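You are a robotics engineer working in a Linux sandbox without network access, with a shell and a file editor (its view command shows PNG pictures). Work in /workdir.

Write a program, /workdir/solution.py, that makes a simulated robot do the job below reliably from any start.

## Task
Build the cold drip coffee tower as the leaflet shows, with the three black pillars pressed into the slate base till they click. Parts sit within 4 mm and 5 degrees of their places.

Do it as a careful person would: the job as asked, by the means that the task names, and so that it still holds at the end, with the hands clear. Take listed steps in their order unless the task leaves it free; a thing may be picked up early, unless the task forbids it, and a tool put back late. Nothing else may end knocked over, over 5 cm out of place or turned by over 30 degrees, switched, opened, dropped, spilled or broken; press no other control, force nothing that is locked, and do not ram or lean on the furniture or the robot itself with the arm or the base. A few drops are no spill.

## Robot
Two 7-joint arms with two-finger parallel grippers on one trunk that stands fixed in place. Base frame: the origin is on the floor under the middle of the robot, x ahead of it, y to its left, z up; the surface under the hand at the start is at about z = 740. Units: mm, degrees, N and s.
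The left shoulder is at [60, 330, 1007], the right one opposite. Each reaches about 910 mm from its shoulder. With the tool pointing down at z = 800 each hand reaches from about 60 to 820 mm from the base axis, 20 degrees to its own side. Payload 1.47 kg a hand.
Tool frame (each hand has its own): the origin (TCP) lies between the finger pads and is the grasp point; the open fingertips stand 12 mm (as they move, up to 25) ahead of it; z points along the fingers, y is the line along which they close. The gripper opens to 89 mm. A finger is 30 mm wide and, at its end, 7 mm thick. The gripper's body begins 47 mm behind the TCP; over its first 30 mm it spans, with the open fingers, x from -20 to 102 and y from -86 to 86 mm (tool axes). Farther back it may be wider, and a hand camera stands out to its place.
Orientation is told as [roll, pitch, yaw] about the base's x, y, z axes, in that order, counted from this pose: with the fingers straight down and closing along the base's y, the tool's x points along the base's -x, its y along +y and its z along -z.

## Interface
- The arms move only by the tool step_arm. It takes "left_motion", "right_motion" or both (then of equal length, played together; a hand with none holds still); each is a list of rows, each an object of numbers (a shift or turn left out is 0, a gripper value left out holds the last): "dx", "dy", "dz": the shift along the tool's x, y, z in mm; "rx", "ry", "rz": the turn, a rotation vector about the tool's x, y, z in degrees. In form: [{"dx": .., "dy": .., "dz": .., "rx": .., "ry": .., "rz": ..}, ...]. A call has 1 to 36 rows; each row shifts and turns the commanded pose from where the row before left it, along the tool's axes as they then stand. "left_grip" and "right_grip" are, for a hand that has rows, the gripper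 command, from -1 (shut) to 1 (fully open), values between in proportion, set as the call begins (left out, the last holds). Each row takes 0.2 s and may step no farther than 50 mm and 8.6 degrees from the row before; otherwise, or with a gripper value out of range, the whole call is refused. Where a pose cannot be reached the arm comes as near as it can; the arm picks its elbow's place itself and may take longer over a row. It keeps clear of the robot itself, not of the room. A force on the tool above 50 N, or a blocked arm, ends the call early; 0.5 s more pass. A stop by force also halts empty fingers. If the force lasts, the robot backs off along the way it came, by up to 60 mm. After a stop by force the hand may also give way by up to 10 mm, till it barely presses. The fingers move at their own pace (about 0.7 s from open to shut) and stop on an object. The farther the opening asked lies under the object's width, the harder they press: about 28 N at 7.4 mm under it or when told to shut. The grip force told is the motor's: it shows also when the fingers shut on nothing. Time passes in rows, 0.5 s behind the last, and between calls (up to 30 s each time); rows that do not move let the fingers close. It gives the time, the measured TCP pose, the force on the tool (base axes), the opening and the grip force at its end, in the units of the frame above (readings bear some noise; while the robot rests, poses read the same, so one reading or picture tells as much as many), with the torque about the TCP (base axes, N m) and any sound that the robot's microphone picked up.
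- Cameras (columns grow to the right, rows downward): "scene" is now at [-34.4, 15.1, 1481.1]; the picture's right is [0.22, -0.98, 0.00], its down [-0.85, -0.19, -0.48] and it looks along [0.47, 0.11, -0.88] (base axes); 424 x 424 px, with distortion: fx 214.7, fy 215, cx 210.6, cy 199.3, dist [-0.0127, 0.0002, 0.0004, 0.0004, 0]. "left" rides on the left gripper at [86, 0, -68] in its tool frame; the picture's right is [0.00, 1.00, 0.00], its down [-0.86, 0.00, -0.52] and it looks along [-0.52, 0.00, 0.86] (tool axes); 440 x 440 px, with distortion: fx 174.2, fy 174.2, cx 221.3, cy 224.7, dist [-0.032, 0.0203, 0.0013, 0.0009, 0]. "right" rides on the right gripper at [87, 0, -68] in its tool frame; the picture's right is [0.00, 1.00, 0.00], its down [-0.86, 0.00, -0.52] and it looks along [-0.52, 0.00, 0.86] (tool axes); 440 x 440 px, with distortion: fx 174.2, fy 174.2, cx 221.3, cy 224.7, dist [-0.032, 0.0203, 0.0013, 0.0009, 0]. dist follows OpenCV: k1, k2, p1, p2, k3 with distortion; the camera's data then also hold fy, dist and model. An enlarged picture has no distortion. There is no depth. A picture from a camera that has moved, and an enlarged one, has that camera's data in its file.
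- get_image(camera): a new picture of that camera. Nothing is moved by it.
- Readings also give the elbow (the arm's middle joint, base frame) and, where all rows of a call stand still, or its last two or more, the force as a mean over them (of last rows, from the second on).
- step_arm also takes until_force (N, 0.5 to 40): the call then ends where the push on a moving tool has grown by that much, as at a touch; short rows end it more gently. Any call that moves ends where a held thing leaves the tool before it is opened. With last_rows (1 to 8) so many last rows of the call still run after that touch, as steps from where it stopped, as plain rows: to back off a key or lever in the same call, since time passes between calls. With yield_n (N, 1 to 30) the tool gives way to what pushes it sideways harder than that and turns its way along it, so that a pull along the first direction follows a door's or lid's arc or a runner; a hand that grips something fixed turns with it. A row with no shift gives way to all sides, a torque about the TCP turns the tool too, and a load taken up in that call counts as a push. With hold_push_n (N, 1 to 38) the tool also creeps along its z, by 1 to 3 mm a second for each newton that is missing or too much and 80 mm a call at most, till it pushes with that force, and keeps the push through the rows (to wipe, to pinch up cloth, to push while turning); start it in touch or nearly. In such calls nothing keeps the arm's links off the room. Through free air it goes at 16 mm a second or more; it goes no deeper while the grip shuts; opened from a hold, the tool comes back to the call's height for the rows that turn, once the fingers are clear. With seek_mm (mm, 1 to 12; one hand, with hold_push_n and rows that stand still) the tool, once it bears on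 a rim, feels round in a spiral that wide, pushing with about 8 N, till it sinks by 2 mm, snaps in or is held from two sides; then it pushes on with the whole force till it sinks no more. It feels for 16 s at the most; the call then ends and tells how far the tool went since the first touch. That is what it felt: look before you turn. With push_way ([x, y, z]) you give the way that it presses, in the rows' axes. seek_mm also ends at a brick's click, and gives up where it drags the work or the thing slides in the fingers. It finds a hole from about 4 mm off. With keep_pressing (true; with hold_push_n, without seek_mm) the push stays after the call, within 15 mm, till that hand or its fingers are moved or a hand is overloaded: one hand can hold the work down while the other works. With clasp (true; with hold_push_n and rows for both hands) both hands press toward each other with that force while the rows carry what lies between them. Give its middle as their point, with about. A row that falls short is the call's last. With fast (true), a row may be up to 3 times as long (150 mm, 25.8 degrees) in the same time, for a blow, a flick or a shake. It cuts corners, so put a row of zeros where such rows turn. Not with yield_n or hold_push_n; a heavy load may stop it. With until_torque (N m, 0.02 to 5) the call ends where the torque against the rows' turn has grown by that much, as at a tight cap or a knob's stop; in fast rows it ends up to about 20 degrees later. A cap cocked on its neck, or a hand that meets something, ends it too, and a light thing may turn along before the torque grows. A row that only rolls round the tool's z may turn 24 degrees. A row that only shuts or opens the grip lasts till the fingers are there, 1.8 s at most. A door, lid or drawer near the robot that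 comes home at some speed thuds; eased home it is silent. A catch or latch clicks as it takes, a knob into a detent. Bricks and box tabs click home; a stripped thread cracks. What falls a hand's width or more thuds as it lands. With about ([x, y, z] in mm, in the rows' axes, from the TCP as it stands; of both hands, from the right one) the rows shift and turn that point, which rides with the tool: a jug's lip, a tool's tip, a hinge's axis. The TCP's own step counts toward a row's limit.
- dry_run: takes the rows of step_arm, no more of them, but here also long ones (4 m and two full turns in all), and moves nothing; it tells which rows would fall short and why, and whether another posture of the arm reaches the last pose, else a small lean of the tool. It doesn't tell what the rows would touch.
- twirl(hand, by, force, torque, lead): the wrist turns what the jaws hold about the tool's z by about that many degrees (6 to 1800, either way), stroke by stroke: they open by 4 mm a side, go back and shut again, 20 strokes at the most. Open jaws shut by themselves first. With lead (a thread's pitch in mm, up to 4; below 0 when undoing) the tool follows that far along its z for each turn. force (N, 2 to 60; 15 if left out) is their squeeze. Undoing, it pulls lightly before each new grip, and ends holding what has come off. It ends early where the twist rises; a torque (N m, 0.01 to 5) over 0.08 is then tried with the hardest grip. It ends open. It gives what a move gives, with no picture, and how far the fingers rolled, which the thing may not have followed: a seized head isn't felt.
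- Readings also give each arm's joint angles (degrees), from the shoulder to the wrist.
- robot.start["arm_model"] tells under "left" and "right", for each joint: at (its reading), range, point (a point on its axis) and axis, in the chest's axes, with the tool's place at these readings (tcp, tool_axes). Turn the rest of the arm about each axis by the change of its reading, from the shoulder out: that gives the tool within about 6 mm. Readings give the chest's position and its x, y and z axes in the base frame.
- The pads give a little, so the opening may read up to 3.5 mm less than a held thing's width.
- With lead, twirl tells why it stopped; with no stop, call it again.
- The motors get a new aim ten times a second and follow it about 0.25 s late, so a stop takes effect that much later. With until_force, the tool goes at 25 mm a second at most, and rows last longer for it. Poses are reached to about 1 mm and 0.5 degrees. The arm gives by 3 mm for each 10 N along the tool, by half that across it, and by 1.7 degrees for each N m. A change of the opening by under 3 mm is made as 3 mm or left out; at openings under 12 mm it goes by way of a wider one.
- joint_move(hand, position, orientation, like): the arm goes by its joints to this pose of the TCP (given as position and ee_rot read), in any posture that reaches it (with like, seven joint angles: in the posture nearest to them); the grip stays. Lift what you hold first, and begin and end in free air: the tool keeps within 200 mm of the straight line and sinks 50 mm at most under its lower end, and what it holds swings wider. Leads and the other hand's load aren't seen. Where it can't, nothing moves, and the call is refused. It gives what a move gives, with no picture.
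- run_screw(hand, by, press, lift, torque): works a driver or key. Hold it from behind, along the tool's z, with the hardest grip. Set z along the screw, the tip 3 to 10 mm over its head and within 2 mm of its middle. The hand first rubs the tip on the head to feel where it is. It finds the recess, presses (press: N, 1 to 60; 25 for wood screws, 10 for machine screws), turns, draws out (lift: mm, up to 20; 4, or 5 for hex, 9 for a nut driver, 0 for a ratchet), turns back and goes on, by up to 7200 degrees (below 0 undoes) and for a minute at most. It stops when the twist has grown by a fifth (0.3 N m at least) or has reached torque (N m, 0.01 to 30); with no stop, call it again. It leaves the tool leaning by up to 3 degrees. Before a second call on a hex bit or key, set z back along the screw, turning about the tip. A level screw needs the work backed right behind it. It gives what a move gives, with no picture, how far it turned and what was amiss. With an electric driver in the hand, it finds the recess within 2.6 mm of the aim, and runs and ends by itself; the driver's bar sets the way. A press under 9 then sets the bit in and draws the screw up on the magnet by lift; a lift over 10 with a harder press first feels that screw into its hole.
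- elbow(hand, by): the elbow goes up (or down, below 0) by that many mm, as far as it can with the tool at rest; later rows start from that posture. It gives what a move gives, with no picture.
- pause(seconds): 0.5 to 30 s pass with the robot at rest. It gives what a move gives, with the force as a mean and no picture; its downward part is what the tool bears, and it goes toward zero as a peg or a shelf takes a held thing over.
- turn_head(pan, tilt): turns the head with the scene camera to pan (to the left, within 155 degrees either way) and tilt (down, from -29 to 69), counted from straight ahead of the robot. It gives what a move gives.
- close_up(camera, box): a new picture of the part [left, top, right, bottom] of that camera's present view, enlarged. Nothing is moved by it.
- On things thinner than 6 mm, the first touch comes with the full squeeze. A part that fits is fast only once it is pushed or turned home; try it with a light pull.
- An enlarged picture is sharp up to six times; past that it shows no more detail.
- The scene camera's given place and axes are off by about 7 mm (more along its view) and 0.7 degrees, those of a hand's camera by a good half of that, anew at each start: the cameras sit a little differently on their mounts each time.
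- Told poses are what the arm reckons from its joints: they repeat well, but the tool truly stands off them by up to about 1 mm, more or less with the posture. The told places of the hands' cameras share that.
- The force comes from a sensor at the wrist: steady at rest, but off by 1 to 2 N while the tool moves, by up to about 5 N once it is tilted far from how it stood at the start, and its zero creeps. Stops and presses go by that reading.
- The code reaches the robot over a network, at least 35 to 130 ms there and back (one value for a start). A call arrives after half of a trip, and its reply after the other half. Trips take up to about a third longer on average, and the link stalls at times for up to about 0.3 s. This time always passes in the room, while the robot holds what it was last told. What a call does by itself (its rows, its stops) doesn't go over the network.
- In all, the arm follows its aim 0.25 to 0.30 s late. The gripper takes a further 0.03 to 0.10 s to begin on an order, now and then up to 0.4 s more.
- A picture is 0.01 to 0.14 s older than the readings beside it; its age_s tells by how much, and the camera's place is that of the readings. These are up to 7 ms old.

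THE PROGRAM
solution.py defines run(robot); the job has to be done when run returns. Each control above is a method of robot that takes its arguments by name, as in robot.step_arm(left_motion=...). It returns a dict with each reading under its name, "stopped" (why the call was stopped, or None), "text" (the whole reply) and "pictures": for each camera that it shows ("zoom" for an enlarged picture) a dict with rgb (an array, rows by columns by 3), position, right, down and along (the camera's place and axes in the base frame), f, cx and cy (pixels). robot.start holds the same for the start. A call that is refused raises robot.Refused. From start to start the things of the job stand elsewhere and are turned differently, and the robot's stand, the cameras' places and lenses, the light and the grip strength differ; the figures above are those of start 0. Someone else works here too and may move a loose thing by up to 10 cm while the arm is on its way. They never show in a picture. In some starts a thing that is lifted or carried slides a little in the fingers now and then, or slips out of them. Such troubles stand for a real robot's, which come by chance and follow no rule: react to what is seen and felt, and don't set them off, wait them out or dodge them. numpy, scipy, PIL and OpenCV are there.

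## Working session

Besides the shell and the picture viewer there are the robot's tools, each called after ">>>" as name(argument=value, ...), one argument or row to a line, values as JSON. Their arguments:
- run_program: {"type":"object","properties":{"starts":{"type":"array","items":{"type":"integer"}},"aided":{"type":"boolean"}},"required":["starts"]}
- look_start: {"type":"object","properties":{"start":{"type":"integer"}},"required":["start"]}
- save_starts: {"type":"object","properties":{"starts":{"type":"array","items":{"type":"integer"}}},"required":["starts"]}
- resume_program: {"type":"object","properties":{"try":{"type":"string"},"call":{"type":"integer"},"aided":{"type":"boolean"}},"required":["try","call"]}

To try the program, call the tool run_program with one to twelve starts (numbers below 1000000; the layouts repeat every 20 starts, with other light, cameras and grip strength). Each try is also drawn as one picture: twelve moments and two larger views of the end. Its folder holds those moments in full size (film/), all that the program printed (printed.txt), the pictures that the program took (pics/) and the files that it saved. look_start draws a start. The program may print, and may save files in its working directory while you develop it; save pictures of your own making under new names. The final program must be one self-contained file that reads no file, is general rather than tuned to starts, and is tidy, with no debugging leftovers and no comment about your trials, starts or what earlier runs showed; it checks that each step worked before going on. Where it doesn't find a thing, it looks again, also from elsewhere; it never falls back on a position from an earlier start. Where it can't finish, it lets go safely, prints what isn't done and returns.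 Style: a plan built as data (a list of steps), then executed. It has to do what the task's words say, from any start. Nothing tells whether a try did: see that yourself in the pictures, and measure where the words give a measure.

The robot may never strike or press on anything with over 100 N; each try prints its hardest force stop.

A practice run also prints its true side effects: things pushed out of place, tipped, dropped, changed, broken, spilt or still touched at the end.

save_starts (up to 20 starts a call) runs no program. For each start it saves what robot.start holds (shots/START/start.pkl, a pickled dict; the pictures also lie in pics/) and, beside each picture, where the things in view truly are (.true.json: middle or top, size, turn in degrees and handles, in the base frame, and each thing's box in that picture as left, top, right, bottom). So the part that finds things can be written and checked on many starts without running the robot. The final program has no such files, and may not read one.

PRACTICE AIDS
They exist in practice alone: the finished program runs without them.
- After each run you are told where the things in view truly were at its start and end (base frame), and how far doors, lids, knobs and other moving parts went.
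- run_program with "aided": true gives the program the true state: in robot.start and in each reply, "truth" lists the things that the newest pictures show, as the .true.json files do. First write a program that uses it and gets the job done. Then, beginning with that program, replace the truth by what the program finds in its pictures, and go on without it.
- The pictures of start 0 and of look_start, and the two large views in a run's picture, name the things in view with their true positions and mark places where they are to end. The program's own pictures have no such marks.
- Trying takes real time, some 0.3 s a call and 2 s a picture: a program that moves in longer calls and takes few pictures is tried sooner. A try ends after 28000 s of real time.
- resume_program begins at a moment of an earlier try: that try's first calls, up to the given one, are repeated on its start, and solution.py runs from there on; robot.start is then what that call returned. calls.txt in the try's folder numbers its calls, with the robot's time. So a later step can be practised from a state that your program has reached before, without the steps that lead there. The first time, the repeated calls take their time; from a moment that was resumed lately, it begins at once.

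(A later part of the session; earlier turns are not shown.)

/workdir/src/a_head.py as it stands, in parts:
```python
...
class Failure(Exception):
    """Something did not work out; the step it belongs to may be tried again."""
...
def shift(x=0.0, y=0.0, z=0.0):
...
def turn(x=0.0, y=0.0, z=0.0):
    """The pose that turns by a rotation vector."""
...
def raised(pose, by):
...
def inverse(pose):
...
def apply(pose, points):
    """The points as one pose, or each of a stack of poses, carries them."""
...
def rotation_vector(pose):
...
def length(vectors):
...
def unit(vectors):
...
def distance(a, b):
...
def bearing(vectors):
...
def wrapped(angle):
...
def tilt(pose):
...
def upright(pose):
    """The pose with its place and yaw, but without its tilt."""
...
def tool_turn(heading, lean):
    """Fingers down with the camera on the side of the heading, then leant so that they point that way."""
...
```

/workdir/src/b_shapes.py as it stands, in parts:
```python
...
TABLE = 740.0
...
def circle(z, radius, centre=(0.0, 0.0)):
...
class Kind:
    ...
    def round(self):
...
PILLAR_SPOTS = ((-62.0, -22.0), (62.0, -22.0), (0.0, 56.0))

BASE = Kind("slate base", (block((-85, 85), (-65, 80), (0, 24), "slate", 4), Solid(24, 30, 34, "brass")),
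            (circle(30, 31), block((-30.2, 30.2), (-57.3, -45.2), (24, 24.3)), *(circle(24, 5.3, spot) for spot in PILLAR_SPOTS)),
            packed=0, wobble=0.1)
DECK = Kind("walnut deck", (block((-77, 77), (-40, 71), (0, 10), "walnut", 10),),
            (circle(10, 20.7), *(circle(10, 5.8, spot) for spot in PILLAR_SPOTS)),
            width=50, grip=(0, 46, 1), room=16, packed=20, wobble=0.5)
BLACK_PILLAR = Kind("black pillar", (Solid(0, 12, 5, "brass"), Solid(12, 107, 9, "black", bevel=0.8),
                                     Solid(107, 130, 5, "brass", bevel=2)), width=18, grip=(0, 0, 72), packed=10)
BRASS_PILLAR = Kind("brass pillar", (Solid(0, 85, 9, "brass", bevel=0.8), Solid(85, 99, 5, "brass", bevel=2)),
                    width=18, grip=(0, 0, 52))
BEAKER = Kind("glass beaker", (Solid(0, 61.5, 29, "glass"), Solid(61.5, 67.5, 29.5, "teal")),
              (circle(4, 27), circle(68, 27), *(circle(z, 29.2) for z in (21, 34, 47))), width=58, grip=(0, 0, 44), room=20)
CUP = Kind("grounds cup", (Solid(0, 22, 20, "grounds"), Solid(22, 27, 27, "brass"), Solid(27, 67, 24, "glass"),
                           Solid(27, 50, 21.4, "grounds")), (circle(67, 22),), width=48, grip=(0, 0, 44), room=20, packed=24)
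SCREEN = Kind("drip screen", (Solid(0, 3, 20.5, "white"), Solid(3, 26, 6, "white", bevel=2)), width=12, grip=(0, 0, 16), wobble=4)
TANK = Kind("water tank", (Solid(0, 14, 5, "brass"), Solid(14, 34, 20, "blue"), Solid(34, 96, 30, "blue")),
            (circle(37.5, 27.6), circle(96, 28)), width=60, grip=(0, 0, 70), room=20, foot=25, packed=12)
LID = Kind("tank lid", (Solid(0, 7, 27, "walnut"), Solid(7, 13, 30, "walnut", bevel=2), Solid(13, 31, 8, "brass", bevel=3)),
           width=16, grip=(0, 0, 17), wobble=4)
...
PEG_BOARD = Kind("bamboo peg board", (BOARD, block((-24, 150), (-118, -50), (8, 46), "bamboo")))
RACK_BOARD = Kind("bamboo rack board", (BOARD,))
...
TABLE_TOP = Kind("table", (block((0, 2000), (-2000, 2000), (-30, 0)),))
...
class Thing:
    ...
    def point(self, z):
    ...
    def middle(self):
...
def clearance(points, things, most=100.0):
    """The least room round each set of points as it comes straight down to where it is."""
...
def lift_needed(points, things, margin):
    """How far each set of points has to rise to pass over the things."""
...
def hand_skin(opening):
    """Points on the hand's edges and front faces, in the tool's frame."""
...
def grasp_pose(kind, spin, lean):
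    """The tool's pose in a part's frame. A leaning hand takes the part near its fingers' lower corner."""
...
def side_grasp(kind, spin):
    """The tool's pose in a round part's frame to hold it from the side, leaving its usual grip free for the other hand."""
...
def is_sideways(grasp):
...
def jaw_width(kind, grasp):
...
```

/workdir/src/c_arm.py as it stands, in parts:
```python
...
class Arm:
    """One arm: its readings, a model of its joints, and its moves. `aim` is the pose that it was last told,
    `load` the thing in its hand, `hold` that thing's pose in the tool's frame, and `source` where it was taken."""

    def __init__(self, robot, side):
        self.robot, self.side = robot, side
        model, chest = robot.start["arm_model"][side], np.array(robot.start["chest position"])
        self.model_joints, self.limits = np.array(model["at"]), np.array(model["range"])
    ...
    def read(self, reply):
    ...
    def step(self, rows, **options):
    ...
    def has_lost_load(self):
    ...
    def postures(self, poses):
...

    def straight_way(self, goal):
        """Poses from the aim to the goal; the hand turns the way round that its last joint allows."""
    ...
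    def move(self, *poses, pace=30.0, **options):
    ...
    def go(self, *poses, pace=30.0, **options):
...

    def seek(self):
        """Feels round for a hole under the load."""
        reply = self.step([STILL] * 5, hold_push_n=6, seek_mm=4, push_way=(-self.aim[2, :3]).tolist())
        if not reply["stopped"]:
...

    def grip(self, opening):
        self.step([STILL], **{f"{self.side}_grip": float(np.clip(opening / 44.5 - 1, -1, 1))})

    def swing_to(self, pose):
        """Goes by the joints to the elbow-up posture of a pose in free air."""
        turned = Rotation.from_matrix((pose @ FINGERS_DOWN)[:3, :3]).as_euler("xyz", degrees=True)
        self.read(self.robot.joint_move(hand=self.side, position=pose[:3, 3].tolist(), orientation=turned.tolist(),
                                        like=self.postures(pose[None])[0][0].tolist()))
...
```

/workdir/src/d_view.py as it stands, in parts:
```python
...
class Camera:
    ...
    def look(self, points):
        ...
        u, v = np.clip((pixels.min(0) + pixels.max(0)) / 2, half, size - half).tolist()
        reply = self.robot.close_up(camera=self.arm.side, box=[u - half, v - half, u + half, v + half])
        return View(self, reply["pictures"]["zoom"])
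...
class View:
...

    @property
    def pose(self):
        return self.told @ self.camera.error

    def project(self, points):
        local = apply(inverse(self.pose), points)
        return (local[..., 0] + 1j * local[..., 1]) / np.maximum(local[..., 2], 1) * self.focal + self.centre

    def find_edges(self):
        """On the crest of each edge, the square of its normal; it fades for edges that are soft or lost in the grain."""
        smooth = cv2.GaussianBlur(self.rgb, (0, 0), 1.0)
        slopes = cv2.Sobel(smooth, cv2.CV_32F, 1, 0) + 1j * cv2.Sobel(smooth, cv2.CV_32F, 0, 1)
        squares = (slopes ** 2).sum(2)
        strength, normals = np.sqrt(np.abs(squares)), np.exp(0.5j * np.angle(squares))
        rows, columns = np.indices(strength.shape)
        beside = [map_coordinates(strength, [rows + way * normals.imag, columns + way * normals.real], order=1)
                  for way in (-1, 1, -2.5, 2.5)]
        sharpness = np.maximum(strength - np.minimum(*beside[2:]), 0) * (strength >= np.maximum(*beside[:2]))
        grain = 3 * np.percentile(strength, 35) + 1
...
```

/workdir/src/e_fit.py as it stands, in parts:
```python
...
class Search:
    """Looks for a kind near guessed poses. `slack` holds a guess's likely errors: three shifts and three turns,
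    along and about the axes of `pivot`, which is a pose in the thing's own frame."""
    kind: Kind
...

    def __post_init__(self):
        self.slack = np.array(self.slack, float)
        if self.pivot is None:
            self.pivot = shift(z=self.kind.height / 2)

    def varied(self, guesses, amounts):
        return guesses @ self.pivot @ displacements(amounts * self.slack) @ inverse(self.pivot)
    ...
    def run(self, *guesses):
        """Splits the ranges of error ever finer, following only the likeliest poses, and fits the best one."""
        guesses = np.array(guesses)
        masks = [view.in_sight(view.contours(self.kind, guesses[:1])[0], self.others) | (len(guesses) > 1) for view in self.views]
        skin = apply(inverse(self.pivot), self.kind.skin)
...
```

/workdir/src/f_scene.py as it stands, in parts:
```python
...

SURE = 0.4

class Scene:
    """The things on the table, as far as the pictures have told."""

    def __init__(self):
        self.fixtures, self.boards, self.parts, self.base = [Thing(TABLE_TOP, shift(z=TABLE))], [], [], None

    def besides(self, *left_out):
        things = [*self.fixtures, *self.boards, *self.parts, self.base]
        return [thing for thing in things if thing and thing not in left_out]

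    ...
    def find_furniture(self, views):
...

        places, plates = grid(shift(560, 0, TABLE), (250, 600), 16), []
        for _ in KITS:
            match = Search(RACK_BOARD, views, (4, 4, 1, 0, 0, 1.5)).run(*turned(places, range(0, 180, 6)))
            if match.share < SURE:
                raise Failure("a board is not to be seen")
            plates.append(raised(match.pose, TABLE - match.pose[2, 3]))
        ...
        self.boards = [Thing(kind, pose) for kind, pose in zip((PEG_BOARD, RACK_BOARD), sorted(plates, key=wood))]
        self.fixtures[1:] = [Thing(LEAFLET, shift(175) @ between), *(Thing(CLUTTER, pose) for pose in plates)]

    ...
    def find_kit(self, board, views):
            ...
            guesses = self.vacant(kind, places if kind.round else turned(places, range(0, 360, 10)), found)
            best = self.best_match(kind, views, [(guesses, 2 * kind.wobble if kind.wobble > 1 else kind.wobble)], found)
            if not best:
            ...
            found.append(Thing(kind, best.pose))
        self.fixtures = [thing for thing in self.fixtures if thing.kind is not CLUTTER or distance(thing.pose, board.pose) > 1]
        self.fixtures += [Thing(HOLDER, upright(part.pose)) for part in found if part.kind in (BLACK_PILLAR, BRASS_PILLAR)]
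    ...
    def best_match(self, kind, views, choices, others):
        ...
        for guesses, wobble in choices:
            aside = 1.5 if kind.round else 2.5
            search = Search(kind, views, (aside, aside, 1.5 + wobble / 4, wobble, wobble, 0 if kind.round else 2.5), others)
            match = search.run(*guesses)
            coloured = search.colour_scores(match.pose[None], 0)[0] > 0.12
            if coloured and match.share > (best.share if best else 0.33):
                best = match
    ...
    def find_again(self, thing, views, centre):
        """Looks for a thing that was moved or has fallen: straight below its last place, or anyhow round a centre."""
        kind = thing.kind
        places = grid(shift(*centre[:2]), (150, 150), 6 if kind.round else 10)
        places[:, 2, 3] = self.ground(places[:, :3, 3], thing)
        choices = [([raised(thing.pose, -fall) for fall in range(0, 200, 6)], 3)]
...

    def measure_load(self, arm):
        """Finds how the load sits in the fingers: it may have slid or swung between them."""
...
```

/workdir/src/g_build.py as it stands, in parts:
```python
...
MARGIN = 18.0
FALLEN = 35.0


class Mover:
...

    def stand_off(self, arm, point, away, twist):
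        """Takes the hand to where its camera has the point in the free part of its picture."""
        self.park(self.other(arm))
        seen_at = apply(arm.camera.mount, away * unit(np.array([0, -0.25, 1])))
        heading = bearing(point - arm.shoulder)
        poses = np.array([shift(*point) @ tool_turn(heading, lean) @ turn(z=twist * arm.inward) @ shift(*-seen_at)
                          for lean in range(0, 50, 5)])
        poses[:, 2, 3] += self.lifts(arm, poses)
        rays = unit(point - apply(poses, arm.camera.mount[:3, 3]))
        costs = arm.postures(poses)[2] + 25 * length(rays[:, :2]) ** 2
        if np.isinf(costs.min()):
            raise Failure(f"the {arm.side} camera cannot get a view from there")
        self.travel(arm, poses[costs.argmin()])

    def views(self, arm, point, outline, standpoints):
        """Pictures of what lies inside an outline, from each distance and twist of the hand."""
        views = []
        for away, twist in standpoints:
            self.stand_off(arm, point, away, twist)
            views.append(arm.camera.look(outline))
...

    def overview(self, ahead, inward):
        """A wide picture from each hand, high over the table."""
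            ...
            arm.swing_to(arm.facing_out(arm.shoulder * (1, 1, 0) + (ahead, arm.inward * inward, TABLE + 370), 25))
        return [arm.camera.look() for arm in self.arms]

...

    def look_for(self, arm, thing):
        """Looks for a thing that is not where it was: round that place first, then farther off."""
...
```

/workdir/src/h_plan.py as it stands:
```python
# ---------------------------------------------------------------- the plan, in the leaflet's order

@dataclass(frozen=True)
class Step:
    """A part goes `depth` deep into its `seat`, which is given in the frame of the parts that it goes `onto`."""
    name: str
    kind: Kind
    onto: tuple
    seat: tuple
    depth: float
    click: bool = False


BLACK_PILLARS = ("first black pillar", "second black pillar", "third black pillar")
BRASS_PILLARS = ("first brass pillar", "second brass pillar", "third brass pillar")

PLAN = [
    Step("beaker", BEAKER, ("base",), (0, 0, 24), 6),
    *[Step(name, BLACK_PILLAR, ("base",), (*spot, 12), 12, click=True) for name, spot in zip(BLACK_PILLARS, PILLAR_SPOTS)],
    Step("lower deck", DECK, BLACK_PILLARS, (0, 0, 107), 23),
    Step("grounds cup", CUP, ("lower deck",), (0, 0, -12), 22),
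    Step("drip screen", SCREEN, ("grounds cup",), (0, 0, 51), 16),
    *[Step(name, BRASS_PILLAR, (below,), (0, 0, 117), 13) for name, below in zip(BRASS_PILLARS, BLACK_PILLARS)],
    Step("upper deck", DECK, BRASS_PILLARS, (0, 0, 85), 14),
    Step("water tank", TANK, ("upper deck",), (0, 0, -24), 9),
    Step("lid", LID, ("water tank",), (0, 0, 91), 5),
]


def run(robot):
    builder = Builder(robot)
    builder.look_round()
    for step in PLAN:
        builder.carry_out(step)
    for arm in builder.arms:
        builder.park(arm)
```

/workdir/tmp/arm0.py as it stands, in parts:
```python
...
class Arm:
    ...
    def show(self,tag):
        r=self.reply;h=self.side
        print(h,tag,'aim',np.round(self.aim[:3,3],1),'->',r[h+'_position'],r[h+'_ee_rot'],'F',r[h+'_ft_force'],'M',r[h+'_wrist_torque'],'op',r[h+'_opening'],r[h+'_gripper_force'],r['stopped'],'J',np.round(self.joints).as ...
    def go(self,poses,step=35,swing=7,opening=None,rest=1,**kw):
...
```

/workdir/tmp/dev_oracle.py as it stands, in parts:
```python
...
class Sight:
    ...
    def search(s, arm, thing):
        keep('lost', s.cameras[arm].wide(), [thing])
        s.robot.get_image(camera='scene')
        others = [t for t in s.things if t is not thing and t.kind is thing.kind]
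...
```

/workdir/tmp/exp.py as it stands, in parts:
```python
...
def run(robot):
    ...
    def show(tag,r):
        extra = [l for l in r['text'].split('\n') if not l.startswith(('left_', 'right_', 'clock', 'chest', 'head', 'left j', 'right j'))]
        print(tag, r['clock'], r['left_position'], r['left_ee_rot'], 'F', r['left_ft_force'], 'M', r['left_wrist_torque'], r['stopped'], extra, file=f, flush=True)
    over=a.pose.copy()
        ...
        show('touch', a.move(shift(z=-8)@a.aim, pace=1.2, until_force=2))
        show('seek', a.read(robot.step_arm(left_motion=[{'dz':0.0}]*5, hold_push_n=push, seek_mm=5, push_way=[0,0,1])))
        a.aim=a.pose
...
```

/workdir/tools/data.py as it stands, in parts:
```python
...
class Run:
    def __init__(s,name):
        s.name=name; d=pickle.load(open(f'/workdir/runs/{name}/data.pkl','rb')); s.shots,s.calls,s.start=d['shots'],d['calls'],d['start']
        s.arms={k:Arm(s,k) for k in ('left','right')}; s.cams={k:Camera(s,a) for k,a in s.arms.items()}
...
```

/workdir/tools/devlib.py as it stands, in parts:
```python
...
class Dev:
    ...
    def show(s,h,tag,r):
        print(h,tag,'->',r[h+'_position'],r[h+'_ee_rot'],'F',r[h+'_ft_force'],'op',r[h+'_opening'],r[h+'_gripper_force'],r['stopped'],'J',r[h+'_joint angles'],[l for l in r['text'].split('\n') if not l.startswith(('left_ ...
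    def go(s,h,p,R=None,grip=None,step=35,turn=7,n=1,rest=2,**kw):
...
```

```bash
cd /workdir && python3 - <<'E'
def sub(path, old, new, count=1):
    s=open(path).read(); assert old in s, (path, old); open(path,'w').write(s.replace(old,new,count))
C='src/c_arm.py'; E='src/e_fit.py'; F='src/f_scene.py'; G='src/g_build.py'
sub(E,'''along and about the axes of `pivot`, which is a pose in the thing's own frame."""''','''along and about the axes of `pivot`, a pose in the thing's own frame; left out, it lies level at the thing's middle."""''')
sub(E,'''    def __post_init__(self):
        self.slack = np.array(self.slack, float)
        if self.pivot is None:
            self.pivot = shift(z=self.kind.height / 2)

''','')
sub(E,'''        guesses = np.array(guesses)
''','''        guesses, self.slack = np.array(guesses), np.array(self.slack, float)
        if self.pivot is None:
            self.pivot = inverse(guesses[0]) @ shift(*apply(guesses[0], (0, 0, self.kind.height / 2)))
        if self.kind.round and tilt(guesses[0]) < 20:
            self.slack[5] = 0
''')
sub(C,'''    def straight_way(''','''    def facing_out(self, place, lean):
        return shift(*place) @ tool_turn(bearing(place - self.shoulder), lean)

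    def straight_way(''')
sub(C,'''    def swing_to(''','''    def release(self):
        kind, self.load = self.load.kind, None
        self.grip(jaw_width(kind, self.hold) + kind.room)

    def swing_to(''')
sub(C,'''and `source` where it was taken."""''','''and `source` the tool's pose on taking it."""''')
sub(F,'SURE = 0.4','SURE = 0.33')
sub(F,'''        self.fixtures, self.boards, self.parts, self.base = [Thing(TABLE_TOP, shift(z=TABLE))], [], [], None
''','''        self.table, self.base = Thing(TABLE_TOP, shift(z=TABLE)), None
        self.boards, self.parts, self.fixtures = [], [], []
''')
sub(F,'''        things = [*self.fixtures, *self.boards, *self.parts, self.base]
        return [thing for thing in things if thing and thing not in left_out]''','''        things = [self.table, self.base, *self.boards, *self.parts, *self.fixtures]
        return [thing for thing in things if thing not in left_out]''')
sub(F,'''            if match.share < SURE:
                raise Failure("a board''','''            if match.share < 0.4:
                raise Failure("a board''')
sub(F,'self.fixtures[1:] =','self.fixtures =')
sub(F,'''            aside = 1.5 if kind.round else 2.5
            search = Search(kind, views, (aside, aside, 1.5 + wobble / 4, wobble, wobble, 0 if kind.round else 2.5), others)''','''            aside = 1.5 if kind.round else 2.5
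            search = Search(kind, views, (aside, aside, 1.5 + wobble / 4, wobble, wobble, 3), others)''')
sub(F,'(best.share if best else 0.33)','(best.share if best else SURE)')
sub(F,'[(guesses, 2 * kind.wobble if kind.wobble > 1 else kind.wobble)]','[(guesses, 1.5 * kind.wobble)]')
sub(F,'''            kind = thing.kind
            slack = (3, 3, 0.7, kind.wobble, kind.wobble, 0 if kind.round else 1)
            match = Search(kind, [view], slack, self.besides(thing)).run(thing.pose)''','''            slack = (3, 3, 0.7, thing.kind.wobble, thing.kind.wobble, 1)
            match = Search(thing.kind, [view], slack, self.besides(thing)).run(thing.pose)''')
sub(F,'''        places, plates = grid''','''        places, plates = grid''')
sub(F,'''grid(shift(*centre[:2]), (150, 150)''','''grid(shift(*centre), (150, 150)''')
s=open(G).read()
s=s.replace('FALLEN = 35.0\n','')
a=s.index('    def stand_off('); b=s.index('    def overview(')
s=s[:a]+'''    def stand_off(self, arm, point, away, twist):
        """Takes the hand to where its camera has the point in the free part of its picture, if it can get there."""
        seen_at = apply(arm.camera.mount, away * unit(np.array([0, -0.25, 1])))
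        poses = np.array([arm.facing_out(point, lean) @ turn(z=twist * arm.inward) @ shift(*-seen_at)
                          for lean in range(0, 50, 5)])
        poses[:, 2, 3] += self.lifts(arm, poses)
        rays = unit(point - apply(poses, arm.camera.mount[:3, 3]))
        costs = arm.postures(poses)[2] + 25 * length(rays[:, :2]) ** 2
        if np.isinf(costs.min()):
            return False
        self.park(self.other(arm))
        self.travel(arm, poses[costs.argmin()])
        return True

    def views(self, arm, point, outline, standpoints):
        """Pictures of what lies inside an outline, for each distance and twist of the hand."""
        return [arm.camera.look(outline) for away, twist in standpoints if self.stand_off(arm, point, away, twist)]

'''+s[b:]
s=s.replace('arm.camera.look() for','arm.camera.look_at(self.scene.table) for')
a=s.index('    def look_for(')
s=s[:a]+'''    def look_for(self, thing):
        """Looks for a thing that is not where it was: round that place, from other sides, then farther off."""
        last = np.array([*thing.middle[:2], TABLE + 30])
        for x, y, twist in ((0, 0, -30), (0, 0, -80), (0, 220, -30), (0, -220, -30), (180, 0, -30), (-180, 0, -30)):
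            centre = last + (x, y, 0)
            outline = centre + circle(0, 190).outline(0, 1)[0]
            views = self.views(self.arms_for(centre)[0], centre, outline, ((400, twist), (360, twist + 80)))
            if views and self.scene.find_again(thing, views, centre):
                return
        raise Failure(f"the {thing.kind.name} is nowhere to be seen")


# ---------------------------------------------------------------- building

LEANS = (0, 12, 22, 32, 42)
SPINS = range(0, 360, 10)
SIDE_STEPS = ((0, 0), (1.8, 0), (-0.9, 1.6), (-0.9, -1.6))
MOST_FAILURES = 7


class Builder(Mover):
    """`tower` holds the parts that are in place, by their steps; `lost` those things that have to be looked for."""

    def __init__(self, robot):
        super().__init__(robot)
        self.refused, self.chance = robot.Refused, np.random.default_rng(0)
        self.tower, self.lost, self.begun, self.failures = {}, [], None, 0

    def carriers(self, step):
        return [self.tower[below] for below in step.onto] or [self.scene.base]

    def seat(self, step):
        """The pose that the step's part is to have, from the places at which it meets its carriers."""
        points = np.array([apply(carrier.pose @ shift(z=step.depth), step.seat) for carrier in self.carriers(step)])
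        centre = shift(*points.mean(0) - (0, 0, step.depth))
        if len(points) == 1:
            return centre
        spots, found = np.array(PILLAR_SPOTS) @ (1, 1j), points[:, :2] @ (1, 1j)
        yaw = np.angle(np.vdot(spots - spots.mean(), found - found.mean()), deg=True)
        return centre @ turn(z=yaw) @ shift(-spots.mean().real, -spots.mean().imag)

    def misplacement(self, step, thing):
        """How far the part is from its seat at its foot, at its top, or at a pillar's hole."""
        points = [(0, 0, 0), (0, 0, thing.kind.height)] if thing.kind.round else [(*spot, 0) for spot in PILLAR_SPOTS]
        return length(apply(thing.pose, points) - apply(self.seat(step), points)).max()

    def confirm(self, arm, things):
        """Measures the things from where the hand is; those that are not there count as lost."""
        missing = self.scene.measure(arm, things)
        if any(thing in self.tower.values() for thing in missing):
            self.lost.append(self.scene.base)
        fast = [thing for step, thing in self.tower.items() if step.click]
        self.lost += [thing for thing in missing if thing not in fast]
        if missing:
            raise Failure(f"the {missing[0].kind.name} is not where it was")

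    # -- choosing a grasp

    def costs(self, arm, thing, poses, grasps, left_out=()):
        """How awkward it is to have the hand at the part, and to come down to it, for each pose and grasp.
        After failures chance plays a part, so that the same thing is not tried over and over."""
        tools = poses @ grasps
        opening = jaw_width(thing.kind, grasps[0]) + thing.kind.room
        points = apply(tools, hand_skin(round(opening)))
        room = clearance(points, self.scene.besides(thing, *left_out), 20)
        hovers = tools.copy()
        both = np.concatenate([points, apply(tools @ inverse(grasps), thing.kind.skin)], 1)
        hovers[:, 2, 3] += np.maximum(lift_needed(both, self.scene.besides(thing), MARGIN), 60)
        strain = np.maximum(arm.postures(tools)[2], arm.postures(hovers)[2])
        costs = strain + ((20 - room) / 5) ** 2 + self.failures * self.chance.random(len(tools))
        return np.where((room > 1) & (tools[:, 2, 2] < -0.6), costs, np.inf)

    def best_spin(self, arm, step, thing, grasp):
        """The cost of the easiest way that the part may be turned in its seat, and that turn."""
        turns = np.array([turn(z=spin) for spin in (SPINS if thing.kind.round else (0,))])
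        costs = self.costs(arm, thing, self.seat(step) @ turns, grasp[None], self.carriers(step))
        return costs.min(), turns[costs.argmin()]

    def grasps(self, arm, step, thing):
        """Ways to take the part, with their costs. One that has fallen over is taken from the side."""
        kind = thing.kind
        for lean, spins in product(LEANS, [SPINS] if kind.round else [(0,), (180,)]):
            grasps = np.array([grasp_pose(kind, spin, lean) for spin in spins])
            costs = self.costs(arm, thing, thing.pose, grasps)
            grasp = grasps[costs.argmin()]
            yield costs.min() + self.best_spin(arm, step, thing, grasp)[0] + (lean / 16) ** 2, grasp
        if kind.round and tilt(thing.pose) > 35:
            grasps = np.array([side_grasp(kind, spin) for spin in SPINS])
            costs = self.costs(arm, thing, thing.pose, grasps) + 10 * (1 + (thing.pose @ grasps)[:, 2, 2])
            yield costs.min(), grasps[costs.argmin()]

    def choose(self, step):
        """The part, arm and grasp with which the step is easiest. A part that has been begun with goes first."""
        loose = [part for part in self.scene.parts if part.kind is step.kind and part not in self.tower.values()]
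        options = []
        for thing in [self.begun] if self.begun in loose else loose:
            for arm in self.arms_for(thing.middle):
                found = [(cost, thing, arm, grasp) for cost, grasp in self.grasps(arm, step, thing) if np.isfinite(cost)]
                options += found
                if found:
                    break
        if not options:
            raise Failure(f"no hand can bring the {step.kind.name} to its place")
        return min(options, key=lambda option: option[0])[1:]

    # -- taking

    def hover(self, arm, thing, grasp):
        opening = jaw_width(thing.kind, grasp) + thing.kind.room
        if abs(arm.opening - opening) > 2:
            arm.grip(opening)
        self.travel(arm, raised(thing.pose @ grasp, 50))

    def close_on(self, arm, thing, grasp):
        """From over a part, goes down to it and shuts the fingers."""
        tool, opening = thing.pose @ grasp, arm.opening
        arm.go(raised(tool, arm.aim[2, 3] - tool[2, 3]), pace=8)
        arm.go(tool, pace=5, until_force=6)
        arm.settle(tool, (0, 0, 15))
        off = inverse(arm.pose) @ tool
        arm.grip(0)
        if abs(arm.opening - jaw_width(thing.kind, grasp)) > 4:
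            arm.grip(opening)
            raise Failure(f"the fingers missed the {thing.kind.name}")
        arm.load, arm.hold, arm.source = thing, shift(off[0, 3], 0, off[2, 3]) @ inverse(grasp), arm.pose

    def fetch(self, step):
        """Picks up a part for the step, and returns the arm that holds it."""
        thing, arm, grasp = self.choose(step)
        self.begun = thing
        self.park(self.other(arm))
        tops = [carrier.point(carrier.kind.height) for carrier in self.carriers(step)]
        if len(tops) > 1 and self.stand_off(arm, np.mean(tops, 0), 210, 0):
            self.confirm(arm, self.carriers(step))
        self.hover(arm, thing, grasp)
        self.confirm(arm, [thing])
        self.scene.bring_to_rest(thing)
        self.close_on(arm, thing, grasp)
        arm.go(raised(arm.aim, 28), pace=4, until_force=10)
        return arm

    def hand_over(self, giver):
        """Passes a part that is held from the side to the other hand, which takes it from its top."""
        taker, thing = self.other(giver), giver.load
        self.park(taker)
        self.travel(giver, shift(380, 0, TABLE + 350) @ tool_turn(90 * taker.inward, -45))
        self.scene.measure_load(giver)
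        grasp = grasp_pose(thing.kind, bearing(inverse(giver.hold)[:3, 2]) + 180, 0)
        self.hover(taker, thing, grasp)
        self.close_on(taker, thing, grasp)
        taker.source = taker.facing_out(raised(giver.source, thing.kind.grip[2])[:3, 3], 0)
        giver.release()
        giver.go(giver.aim @ shift(z=-80), pace=10)
        return taker

    # -- placing

    def put(self, arm, step):
        """Carries the load to its seat, looks at both, and sets it in."""
        self.park(self.other(arm))
        cost, spin = self.best_spin(arm, step, arm.load, inverse(arm.hold))
        if np.isinf(cost):
            self.put_back(arm)
            raise Failure(f"the {step.name} cannot be brought to its place as it is held")

        def seated():
            return self.seat(step) @ spin @ inverse(arm.hold)

        aside = shift(*-50 * unit(seated()[:3, 0] * (1, 1, 0)))
        self.travel(arm, aside @ raised(seated(), step.depth + 30))
        self.confirm(arm, self.carriers(step))
        self.scene.measure_load(arm)
        self.travel(arm, seated())
        for x, y in SIDE_STEPS:
            over = shift(x, y, step.depth + 3) @ seated()
            arm.go(over, pace=5, until_force=6)
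            arm.settle(over, arm.foot)
            if (self.press_home if step.click else self.lower)(arm, seated()):
                return
            arm.go(raised(arm.aim, over[2, 3] - arm.aim[2, 3]), pace=4)
        raise Failure(f"the {step.name} does not go into its place")

    def lower(self, arm, seated):
        """Goes down till the load bears, and leans on it a little. Tells whether it has gone in."""
        while True:
            arm.move(raised(arm.aim, -arm.gap(seated) - 4), pace=1.2, until_force=3.5)
            touch = arm.gap(seated)
            if touch > 2.5:
                arm.move(raised(arm.aim, -3), pace=1.5)
            if arm.gap(seated) <= 2.5 or arm.gap(seated) > touch - 1.5:
                return arm.gap(seated) <= 2.5

    def press_home(self, arm, seated):
        """Finds the hole under the load, and presses it in. Tells whether it has clicked."""
        arm.clicked, free = False, arm.force[2]
        arm.move(raised(arm.aim, -arm.gap(seated)), pace=1.2, until_force=3.5)
        arm.push(seated, free + 8)
        if arm.gap(seated) > 9:
            arm.move(arm.pose, pace=6)
            arm.seek()
        if arm.gap(seated) < 9.5:
            arm.push(seated, free + 45)
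        arm.move(raised(arm.pose, -1), pace=6)
        return arm.clicked

    def let_go(self, arm, carriers=()):
        """Opens the fingers, just high enough for them to clear the load's carriers, and backs off."""
        opened = hand_skin(round(jaw_width(arm.load.kind, arm.hold) + arm.load.kind.room))
        rise = lift_needed(apply(arm.pose[None], opened), carriers, 2)[0]
        thing, resting = arm.load, arm.load.pose
        if rise > 0:
            arm.go(raised(arm.aim, rise), pace=3)
        arm.release()
        thing.pose = resting
        arm.go(self.above(arm, raised(arm.aim, 30)), pace=6)

    def put_back(self, arm):
        self.travel(arm, arm.source)
        arm.go(raised(arm.source, 25), pace=5)
        arm.move(raised(arm.source, -30), pace=3, until_force=4)
        self.let_go(arm)

    def straighten(self, arm, step, pillar):
        """A pillar can click in askew; then it is taken again and set upright."""
        grasp = inverse(arm.hold)
        for _ in range(3):
            self.confirm(arm, [self.scene.base])
            self.confirm(arm, [pillar])
            if self.misplacement(step, pillar) < 2:
                return
            self.close_on(arm, pillar, grasp)
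            wanted = self.seat(step) @ turn(z=bearing(pillar.pose[:3, 0])) @ inverse(arm.hold)
            wanted = raised(wanted, arm.gap(wanted))
            arm.move(wanted, pace=1)
            arm.move(arm.correction(wanted), pace=1)
            self.let_go(arm)

    # -- one step after the other

    def carry_out(self, step):
        arm = next((arm for arm in self.arms if arm.load), None)
        if arm and arm.load.kind is not step.kind:
            return self.put_back(arm)
        arm = arm or self.fetch(step)
        if is_sideways(arm.hold):
            arm = self.hand_over(arm)
        thing = arm.load
        self.put(arm, step)
        if step.click:
            self.tower[step] = thing
        self.let_go(arm, self.carriers(step))
        if step.click:
            return self.straighten(arm, step, thing)
        self.confirm(arm, [thing])
        if self.misplacement(step, thing) > 4:
            raise Failure(f"the {step.name} does not sit right")
        self.tower[step] = thing

    def back_off(self):
        """Takes the hands up clear of everything. A load that has left the fingers counts as lost."""
        for arm in self.arms:
            arm.rest()
            if arm.has_lost_load():
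                self.lost.append(arm.load)
                arm.release()
            lift = self.lifts(arm, arm.aim[None])[0]
            if lift > 2:
                arm.go(raised(arm.aim, lift), pace=5, until_force=10)

    def find_lost(self):
        """Looks for the lost things. The tower goes with its base; a part that has left the tower is put in anew."""
        while self.lost:
            thing, before = self.lost[0], self.lost[0].pose
            self.look_for(thing)
            self.lost.pop(0)
            if thing is self.scene.base:
                for part in self.tower.values():
                    part.pose = thing.pose @ inverse(before) @ part.pose
            elif distance(thing.pose, before) > 10:
                self.tower = {step: part for step, part in self.tower.items() if part is not thing}

    def undone(self, plan):
        return [step for step in plan if step not in self.tower]

    def build(self, plan):
        """Carries out the first step that is not done, till none is left or one has failed too often."""
        most_done = 0
        while self.undone(plan):
            try:
                if self.failures:
                    self.back_off()
                    self.find_lost()
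                self.carry_out(self.undone(plan)[0])
                if len(self.tower) > most_done:
                    most_done, self.failures = len(self.tower), 0
            except (Failure, self.refused):
                self.failures += 1
                if self.failures > MOST_FAILURES:
                    raise

    def withdraw(self):
        """Sets down whatever is still held, and takes both hands away."""
        self.back_off()
        for arm in sorted(self.arms, key=lambda arm: not arm.load):
            if arm.load:
                self.put_back(arm)
            self.park(arm)
'''
open(G,'w').write(s)
sub(C,'''    def seek(self):''','''    @property
    def foot(self):
        """The point with which the load enters its seat, in the tool's frame."""
        return apply(self.hold, (0, 0, self.load.kind.foot))

    def gap(self, pose):
        return self.pose[2, 3] - pose[2, 3]

    def push(self, seated, force):
        """Presses the load straight down till it clicks or the force is reached. As the arm bends, it is kept upright."""
        line = shift(*(apply(self.pose, self.foot) - apply(seated, self.foot))[:2]) @ seated
        while self.force[2] < force and self.gap(line) > -4 and not self.clicked:
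            if self.move(raised(self.correction(raised(line, self.gap(line)), 0.7), -2), pace=6):
                return
        if self.clicked:
            self.move(raised(self.correction(raised(line, self.gap(line)), 0.7), -1.5), pace=6)

    def seek(self):''')
sub(C,'''    def grip(self, opening):''','''    def rest(self):
        self.read(self.robot.pause(seconds=1))

    def grip(self, opening):''')
open('src/h_plan.py','w').write('''# ---------------------------------------------------------------- the plan, in the leaflet's order

@dataclass(frozen=True, eq=False)
class Step:
    """A part goes `depth` deep into its `seat`, given in the frame of the parts that it goes `onto`, or of the base."""
    name: str
    kind: Kind
    onto: tuple
    seat: tuple
    depth: float
    click: bool = False


ORDINALS = ("first", "second", "third")
PLAN = [
    Step("beaker", BEAKER, (), (0, 0, 24), 6),
    *(black := [Step(f"{ordinal} black pillar", BLACK_PILLAR, (), (*spot, 12), 12, click=True)
                for ordinal, spot in zip(ORDINALS, PILLAR_SPOTS)]),
    lower_deck := Step("lower deck", DECK, black, (0, 0, 107), 23),
    cup := Step("grounds cup", CUP, [lower_deck], (0, 0, -12), 22),
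    Step("drip screen", SCREEN, [cup], (0, 0, 50), 17),
    *(brass := [Step(f"{ordinal} brass pillar", BRASS_PILLAR, [below], (0, 0, 117), 13)
                for ordinal, below in zip(ORDINALS, black)]),
    upper_deck := Step("upper deck", DECK, brass, (0, 0, 85), 14),
    tank := Step("water tank", TANK, [upper_deck], (0, 0, -24), 9),
    Step("lid", LID, [tank], (0, 0, 89), 7),
]


def run(robot):
    builder = Builder(robot)
    try:
        builder.look_round()
        builder.build(PLAN)
    except (Failure, robot.Refused) as failure:
        print(f"Gave up: {failure}. Not done: {', '.join(step.name for step in builder.undone(PLAN))}.")
    try:
        if builder.scene.base:
            builder.withdraw()
    except (Failure, robot.Refused) as failure:
        print(f"The hands could not be taken clear: {failure}.")
''')
E
cat > tmp/dev_log.py <<'E'
# ---- dev: logging wrapper
import pickle, time, traceback
LOGF = open('log.txt', 'w')
def log(*a):
    print(*a, file=LOGF, flush=True)
KINDS = {k.name: k for k in (BASE, DECK, BLACK_PILLAR, BRASS_PILLAR, BEAKER, CUP, SCREEN, TANK, LID, PEG_BOARD, RACK_BOARD)}
class Spy:
    def __init__(s, robot):
        s.r = robot; s.start = robot.start; s.Refused = robot.Refused; s.n = 0; s.truth = robot.start.get('truth') or []; s.clock = 0; s.calls=[]
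    def __getattr__(s, name):
        def call(**kw):
            try: r = getattr(s.r, name)(**kw)
            except s.Refused as e: log('REFUSED', name, e); raise
            s.n += 1; s.clock = r.get('clock', s.clock)
            if r.get('truth'): s.truth = r['truth']
            s.calls.append((s.n, name, {k: v for k, v in r.items() if k not in ('pictures', 'text')}))
            h = 'left' if 'left_motion' in kw or kw.get('hand') == 'left' or kw.get('camera') == 'left' else 'right'
            extra = [l for l in r['text'].split('\n') if not l.startswith(('left_', 'right_', 'clock', 'chest', 'head', 'left j', 'right j'))]
            if name in ('get_image', 'close_up'): log(f'  #{s.n} {s.clock} {name} {h}')
            elif name == 'dry_run': log(f'  #{s.n}', extra)
            else:
                o = {k: (round(v,2) if isinstance(v,float) else v) for k, v in kw.items() if not k.endswith('motion') and k not in ('like', 'position', 'orientation', 'hand', 'push_way')}
                x = ' '.join(extra).replace('the force on the tool changed by as much as was asked', 'touch').split('; the commanded')[0]
                log(f'  #{s.n} {s.clock} {h[0]} n{len(kw.get(h + "_motion", []))}', o or '', r[h + '_position'], r[h + '_ee_rot'], 'F', r[h + '_ft_force'], 'M', r[h + '_wrist_torque'], 'op', r[h + '_opening'], 'J', np.round(r[h + '_joint angles']).astype(int).tolist(), x[:200])
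                if 'heard' in r['text'] and 'snap' not in r['text']: log('HEARD', s.n, [l for l in extra if 'heard' in l])
            return r
        return call
def truth_pose(t):
    k = KINDS[t['name']]; c = np.array(t['centre'], float)
    yaw = t['yaw'] + (90 if 'board' in t['name'] else 0)
    P = shift(*c) @ turn(y=-t['tilt'] if t['tilt'] > 8 else 0) @ turn(z=yaw)
    return P @ shift(0, -{'slate base': 7.5, 'walnut deck': 15.5}.get(t['name'], 0), -t['size'][2] / 2)
SHOTS = []
def versus(kind, pose):
    c = apply(pose, (0, {'slate base': 7.5, 'walnut deck': 15.5}.get(kind.name, 0), kind.height / 2))
    T = [t for t in SPY.truth if t['name'] == kind.name]
    if not T: return ''
    t = min(T, key=lambda t: length(c - t['centre']))
    return f"err {(c - t['centre']).round(1)} ttilt {t['tilt']}"
_view = View.__init__
def _v(self, camera, picture):
    _view(self, camera, picture); arm = camera.arm; S = BUILDER.scene
    things = [t for t in (S.base, *S.boards, *S.parts) if t]
    SHOTS.append(dict(tag=STACK[-1] if STACK else '', stack=list(STACK), side=arm.side, pic=picture, opening=arm.opening, truth=SPY.truth, n=SPY.n, error=camera.error,
                      world=[(t.kind.name, t.pose) for t in things], load=things.index(arm.load) if arm.load else None, hold=arm.hold))
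View.__init__ = _v
_srun = Search.run
def _s(self, *g):
    t0 = time.process_time(); m = _srun(self, *g); mid = (0, 0, self.kind.height / 2)
    moved = (apply(m.pose, mid) - (apply(g[0], mid) if len(g) == 1 else 0)).round(1)
    log(f'    see[{len(SHOTS) - 1}] {self.kind.name} share {m.share:.2f} n{m.seen} col {self.colour_scores(m.pose[None], 0)[0]:.2f} {"moved" if len(g) == 1 else "at"} {moved} tilt {tilt(m.pose):.1f}', versus(self.kind, m.pose), f'{time.process_time() - t0:.0f}s')
    return m
Search.run = _s
_mis = Builder.misplacement
def _m(self, step, thing):
    v = _mis(self, step, thing); log(f'    misplaced {v:.1f}'); return v
Builder.misplacement = _m
_init = Builder.__init__
def _i(self, robot):
    global BUILDER
    BUILDER = self; _init(self, robot)
Builder.__init__ = _i
_run = run
def run(robot):
    global SPY
    SPY = Spy(robot)
    t0 = time.process_time()
    try: _run(SPY)
    except Exception: log(traceback.format_exc()); print(traceback.format_exc()[-600:])
    finally:
        pickle.dump(dict(shots=SHOTS, calls=SPY.calls, start={k: v for k, v in robot.start.items()}), open('data.pkl', 'wb'))
        print('calls', SPY.n, 'clock', SPY.clock, 'cpu', round(time.process_time() - t0), 'pics', len(SHOTS), 'failures', FAILS)
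STACK, FAILS = [], []
def _trace(cls, name, quiet=False):
    f = getattr(cls, name)
    def g(self, *a, **k):
        if not quiet: log(name.upper(), *[getattr(x, 'name', None) or getattr(getattr(x, 'kind', None), 'name', None) or getattr(x, 'side', '') for x in a], getattr(self, 'side', ''))
        STACK.append(name)
        try: return f(self, *a, **k)
        except Failure as e:
            if not getattr(e, 'told', 0): log('FAILURE in', name, e); FAILS.append(str(e)[:60]); e.told = 1
            raise
        finally: STACK.pop()
    setattr(cls, name, g)
for _n in ('carry_out', 'hand_over', 'press_home', 'lower', 'put_back', 'survey', 'look_for', 'back_off', 'straighten', 'withdraw'): _trace(Builder, _n)
for _n in ('fetch', 'put', 'let_go', 'overview', 'close_on'): _trace(Builder, _n, True)
for _n in ('measure', 'measure_load'): _trace(Scene, _n, True)
_trace(Arm, 'seek')
_cal = Scene.calibrate
def _c(self, views):
    _cal(self, views); e = views[0].camera.error; log('  camera', e[:3, 3].round(1), rotation_vector(e).round(2), 'base', versus(BASE, self.base.pose))
Scene.calibrate = _c
E
cat > tmp/t11.py <<'E'
exec(open('/workdir/tools/data.py').read())
_srun=Search.run; OUT=[]
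def _s(self,*g):
    m=_srun(self,*g); OUT.append(f"{self.kind.name.split()[-1][:4]}{m.share:.2f}/{self.colour_scores(m.pose[None],0)[0]:.2f}"); return m
Search.run=_s
for name in RUNS[int(sys.argv[1])::2]:
    r=Run(name); t0=time.time(); OUT.clear()
    for c in r.cams.values(): c.error=np.eye(4)
    S=Scene(); W=[t for t in r.world(r.tagged('calib')[-1]) if t]
    S.find_furniture([r.view(i) for i in r.tagged('boards')])
    for side in ('right','left'):
        S.calibrate([r.view(i) for i in r.tagged('calib',side)]); S.find_kit(S.board_of(r.arms[side]),[r.view(i) for i in r.tagged('parts',side)])
    print(name,f'{time.time()-t0:.0f}s',' '.join(OUT))
    o=[]
    for t in [S.base,*S.boards,*S.parts]:
        w=min((w for w in W if w.kind is t.kind),key=lambda w:distance(w.pose,t.pose)); e=t.middle-w.middle
        o.append(f"{t.kind.name.split()[-2][:4]}:{length(e[:2]):.1f},{e[2]:.1f}"+(f",y{wrapped(bearing(t.pose[:3,0])-bearing(w.pose[:3,0])):.0f}" if not t.kind.round else f",t{tilt(t.pose):.0f}"*bool(tilt(t.pose)>.1)))
    print('   ',' '.join(o),flush=True)
E
(python3 tmp/t11.py 0 > tmp/o0.txt 2>&1 & python3 tmp/t11.py 1 > tmp/o1.txt 2>&1; wait); cat tmp/o0.txt tmp/o1.txt
```

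```text
011_start0 39s boar0.60/0.44 boar0.75/0.22 base0.63/0.54 base0.77/0.82 base0.77/0.76 base0.76/0.76 base0.74/0.83 base0.77/0.82 base0.77/0.76 base0.76/0.76 base0.74/0.83 boar0.71/0.62 pill0.56/0.74 pill0.52/0.67 pill0.46/0.84 cup0.57/0.71 tank0.41/0.64 lid0.65/0.54 scre0.64/0.99 beak0.49/0.81 base0.73/0.70 base0.79/0.64 base0.77/0.64 base0.78/0.69 base0.73/0.72 base0.79/0.65 base0.77/0.63 base0.78/0.69 boar0.78/0.56 pill0.55/0.53 pill0.54/0.51 pill0.51/0.44 deck0.75/0.80 deck0.78/0.50
    slat:0.8,-0.2,y1 peg:0.5,-0.2,y-0 rack:1.4,-0.8,y0 bras:1.3,0.3 bras:0.8,0.3 bras:0.4,0.3 grou:0.6,0.5 wate:0.5,-0.2 tank:0.4,0.5 drip:1.2,-0.2 glas:0.6,-0.2 blac:0.7,0.0 blac:2.1,0.0 blac:1.2,0.0 waln:1.7,0.0,y0 waln:0.6,0.0,y0
012_start42 34s boar0.51/0.58 boar0.72/0.30 base0.55/0.46 base0.76/0.83 base0.77/0.70 base0.78/0.75 base0.77/0.81 base0.76/0.83 base0.77/0.70 base0.78/0.75 base0.77/0.81 boar0.71/0.64 pill0.55/0.78 pill0.51/0.71 pill0.45/0.85 cup0.60/0.65 tank0.44/0.63 lid0.60/0.82 scre0.59/0.99 beak0.55/0.61 base0.76/0.81 base0.76/0.76 base0.77/0.74 base0.74/0.79 base0.76/0.81 base0.76/0.76 base0.77/0.74 base0.74/0.79 boar0.80/0.68 pill0.52/0.50 pill0.52/0.47 pill0.51/0.45 deck0.75/0.90 deck0.73/0.67
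    slat:1.7,-0.1,y-0 peg:0.4,-0.4,y-0 rack:1.3,-0.6,y-0 bras:1.5,0.5 bras:0.9,0.1 bras:1.1,0.1 grou:0.2,0.5 wate:0.7,0.0 tank:0.6,0.1 drip:0.5,0.0 glas:1.6,0.0 blac:1.3,0.0 blac:0.5,0.0 blac:1.0,0.0 waln:1.5,0.0,y-0 waln:1.5,0.0,y-0
012_start87 37s boar0.59/0.57 boar0.76/0.28 base0.54/0.40 base0.75/0.75 base0.76/0.69 base0.76/0.72 base0.76/0.83 base0.75/0.75 base0.76/0.69 base0.76/0.72 base0.76/0.83 boar0.74/0.68 pill0.55/0.80 pill0.55/0.72 pill0.44/0.88 cup0.58/0.71 tank0.47/0.63 lid0.67/0.62 scre0.64/0.99 beak0.48/0.63 base0.76/0.73 base0.77/0.74 base0.76/0.70 base0.75/0.73 base0.76/0.73 base0.77/0.72 base0.76/0.70 base0.76/0.72 boar0.77/0.67 pill0.53/0.56 pill0.53/0.55 pill0.50/0.49 deck0.74/0.74 deck0.73/0.69
    slat:1.4,-0.0,y-0 peg:2.0,-0.4,y0 rack:1.4,-0.4,y-0 bras:2.0,0.5 bras:2.2,0.1 bras:1.7,0.5 grou:1.9,0.5 wate:1.6,0.0 tank:2.9,0.5 drip:1.8,0.0 glas:2.1,-0.4 blac:1.3,0.0 blac:1.2,0.0 blac:2.0,0.0 waln:1.6,0.0,y-0 waln:1.6,0.0,y-0
012_start133 41s boar0.58/0.68 boar0.74/0.29 base0.56/0.33 base0.76/0.60 base0.78/0.47 base0.79/0.47 base0.76/0.63 base0.75/0.60 base0.78/0.47 base0.79/0.46 base0.76/0.63 boar0.71/0.69 pill0.55/0.71 pill0.54/0.69 pill0.42/0.83 cup0.58/0.69 tank0.47/0.48 lid0.56/0.75 scre0.58/0.90 beak0.51/0.41 base0.74/0.80 base0.73/0.72 base0.74/0.71 base0.71/0.76 base0.74/0.80 base0.74/0.72 base0.74/0.70 base0.71/0.76 boar0.79/0.73 pill0.51/0.52 pill0.49/0.48 pill0.47/0.43 deck0.74/0.83 deck0.71/0.75
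    slat:1.9,-0.3,y0 peg:0.6,-0.2,y-0 rack:1.4,-0.6,y-0 bras:1.0,0.3 bras:0.5,0.3 bras:0.3,0.5 grou:0.5,0.5 wate:0.5,0.0 tank:0.8,0.5 drip:1.3,0.0,t4 glas:0.6,-0.2 blac:1.2,0.0 blac:1.1,0.0 blac:0.9,0.0 waln:1.2,0.0,y-0 waln:1.1,0.0,y-0
012_start179 39s boar0.49/0.44 boar0.51/0.42 base0.44/0.51 base0.77/0.77 base0.80/0.77 base0.78/0.76 base0.78/0.79 base0.77/0.77 base0.80/0.76 base0.79/0.76 base0.78/0.79 boar0.66/0.66 pill0.56/0.76 pill0.55/0.70 pill0.45/0.84 cup0.59/0.67 tank0.46/0.60 lid0.61/0.72 scre0.67/0.96 beak0.49/0.82 base0.73/0.79 base0.78/0.75 base0.74/0.71 base0.74/0.77 base0.73/0.79 base0.78/0.74 base0.75/0.71 base0.75/0.76 boar0.82/0.63 pill0.57/0.54 pill0.53/0.51 pill0.51/0.45 deck0.69/0.83 deck0.73/0.65
    slat:2.3,0.3,y-0 peg:0.3,-0.5,y0 rack:1.0,-0.4,y0 bras:1.4,0.0 bras:1.5,0.0 bras:2.0,0.0 grou:0.6,0.5 wate:1.4,0.0 tank:1.0,0.0 drip:1.3,-0.5 glas:1.3,-0.5 blac:1.4,0.0 blac:0.4,0.0 blac:0.8,0.0 waln:0.8,0.0,y0 waln:1.1,0.0,y-0
012_start21 36s boar0.60/0.65 boar0.73/0.32 base0.57/0.31 base0.75/0.52 base0.77/0.42 base0.75/0.48 base0.77/0.53 base0.75/0.52 base0.77/0.42 base0.75/0.46 base0.76/0.53 boar0.65/0.59 pill0.58/0.77 pill0.54/0.77 pill0.46/0.88 cup0.59/0.65 tank0.47/0.48 lid0.65/0.88 scre0.65/0.72 beak0.56/0.42 base0.76/0.69 base0.78/0.61 base0.79/0.63 base0.76/0.67 base0.76/0.69 base0.78/0.60 base0.79/0.64 base0.76/0.67 boar0.77/0.79 pill0.52/0.47 pill0.52/0.49 pill0.52/0.39 deck0.75/0.67 deck0.72/0.71
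    slat:0.8,0.2,y-0 peg:1.5,-0.4,y0 rack:1.4,-0.3,y-0 bras:3.0,0.1 bras:2.2,0.1 bras:1.9,0.5 grou:1.5,0.5 wate:1.4,0.0 tank:2.4,0.1 drip:2.5,-0.9,t19 glas:1.8,-0.4 blac:1.5,0.0 blac:1.3,0.0 blac:0.8,0.0 waln:1.4,0.0,y-0 waln:1.1,0.0,y-0
012_start66 37s boar0.52/0.36 boar0.72/0.24 base0.40/0.49 base0.67/0.80 base0.73/0.76 base0.73/0.79 base0.73/0.84 base0.67/0.80 base0.73/0.76 base0.73/0.78 base0.73/0.84 boar0.65/0.62 pill0.57/0.76 pill0.54/0.70 pill0.42/0.84 cup0.57/0.70 tank0.42/0.65 lid0.48/0.77 scre0.59/0.92 beak0.52/0.64 base0.75/0.77 base0.79/0.70 base0.76/0.71 base0.78/0.74 base0.75/0.77 base0.79/0.70 base0.76/0.71 base0.78/0.74 boar0.78/0.58 pill0.58/0.54 pill0.54/0.50 pill0.52/0.41 deck0.71/0.75 deck0.76/0.46
    slat:0.9,0.1,y1 peg:0.4,-0.5,y-1 rack:0.7,-0.4,y1 bras:1.9,0.0 bras:1.4,0.0 bras:0.8,0.0 grou:1.0,0.5 wate:1.3,0.0 tank:2.2,-1.4,t14 drip:3.7,-0.5 glas:1.2,-0.5 blac:1.7,0.0 blac:2.0,0.0 blac:0.5,0.0 waln:0.3,0.0,y1 waln:1.8,0.0,y1
012_start109 37s boar0.60/0.59 boar0.49/0.36 base0.60/0.40 base0.75/0.68 base0.80/0.61 base0.78/0.63 base0.79/0.72 base0.76/0.68 base0.80/0.61 base0.78/0.62 base0.79/0.73 boar0.72/0.74 pill0.59/0.80 pill0.56/0.74 pill0.45/0.88 cup0.61/0.74 tank0.48/0.60 lid0.64/0.71 scre0.62/0.98 beak0.52/0.84 base0.75/0.70 base0.77/0.62 base0.76/0.65 base0.75/0.69 base0.75/0.70 base0.78/0.62 base0.76/0.65 base0.75/0.69 boar0.81/0.70 pill0.57/0.54 pill0.55/0.53 pill0.54/0.44 deck0.73/0.72 deck0.72/0.70
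    slat:0.4,-0.1,y0 peg:0.1,-0.4,y-1 rack:0.9,-0.6,y-0 bras:0.9,0.1 bras:1.1,0.1 bras:0.8,0.5 grou:0.4,0.5 wate:0.5,0.0 tank:0.5,0.1 drip:1.2,-0.4 glas:0.7,-0.4 blac:0.4,-2.6 blac:1.6,0.0 blac:0.2,0.0 waln:0.5,0.0,y-0 waln:1.8,0.0,y-0
012_start156 40s boar0.54/0.50 boar0.60/0.40 base0.35/0.30 base0.74/0.75 base0.76/0.66 base0.74/0.71 base0.74/0.74 base0.74/0.76 base0.76/0.67 base0.74/0.71 base0.74/0.74 boar0.67/0.76 pill0.57/0.74 pill0.52/0.74 pill0.42/0.84 cup0.54/0.72 tank0.40/0.61 lid0.64/0.74 scre0.65/0.96 beak0.51/0.52 base0.73/0.54 base0.75/0.44 base0.70/0.45 base0.72/0.51 base0.73/0.55 base0.75/0.44 base0.70/0.45 base0.72/0.50 boar0.80/0.60 pill0.56/0.43 pill0.54/0.44 pill0.46/0.34 deck0.71/0.73 deck0.69/0.64
    slat:0.7,-0.1,y-0 peg:0.9,-0.4,y-0 rack:0.7,-0.6,y-0 bras:0.9,0.1 bras:1.1,0.1 bras:1.0,0.5 grou:0.5,0.5 wate:0.5,-0.4 tank:0.0,0.1 drip:0.0,-0.4 glas:0.9,-0.4 blac:0.4,0.0 blac:1.6,0.0 blac:1.2,0.0 waln:0.4,0.0,y-0 waln:0.5,0.0,y-0
```

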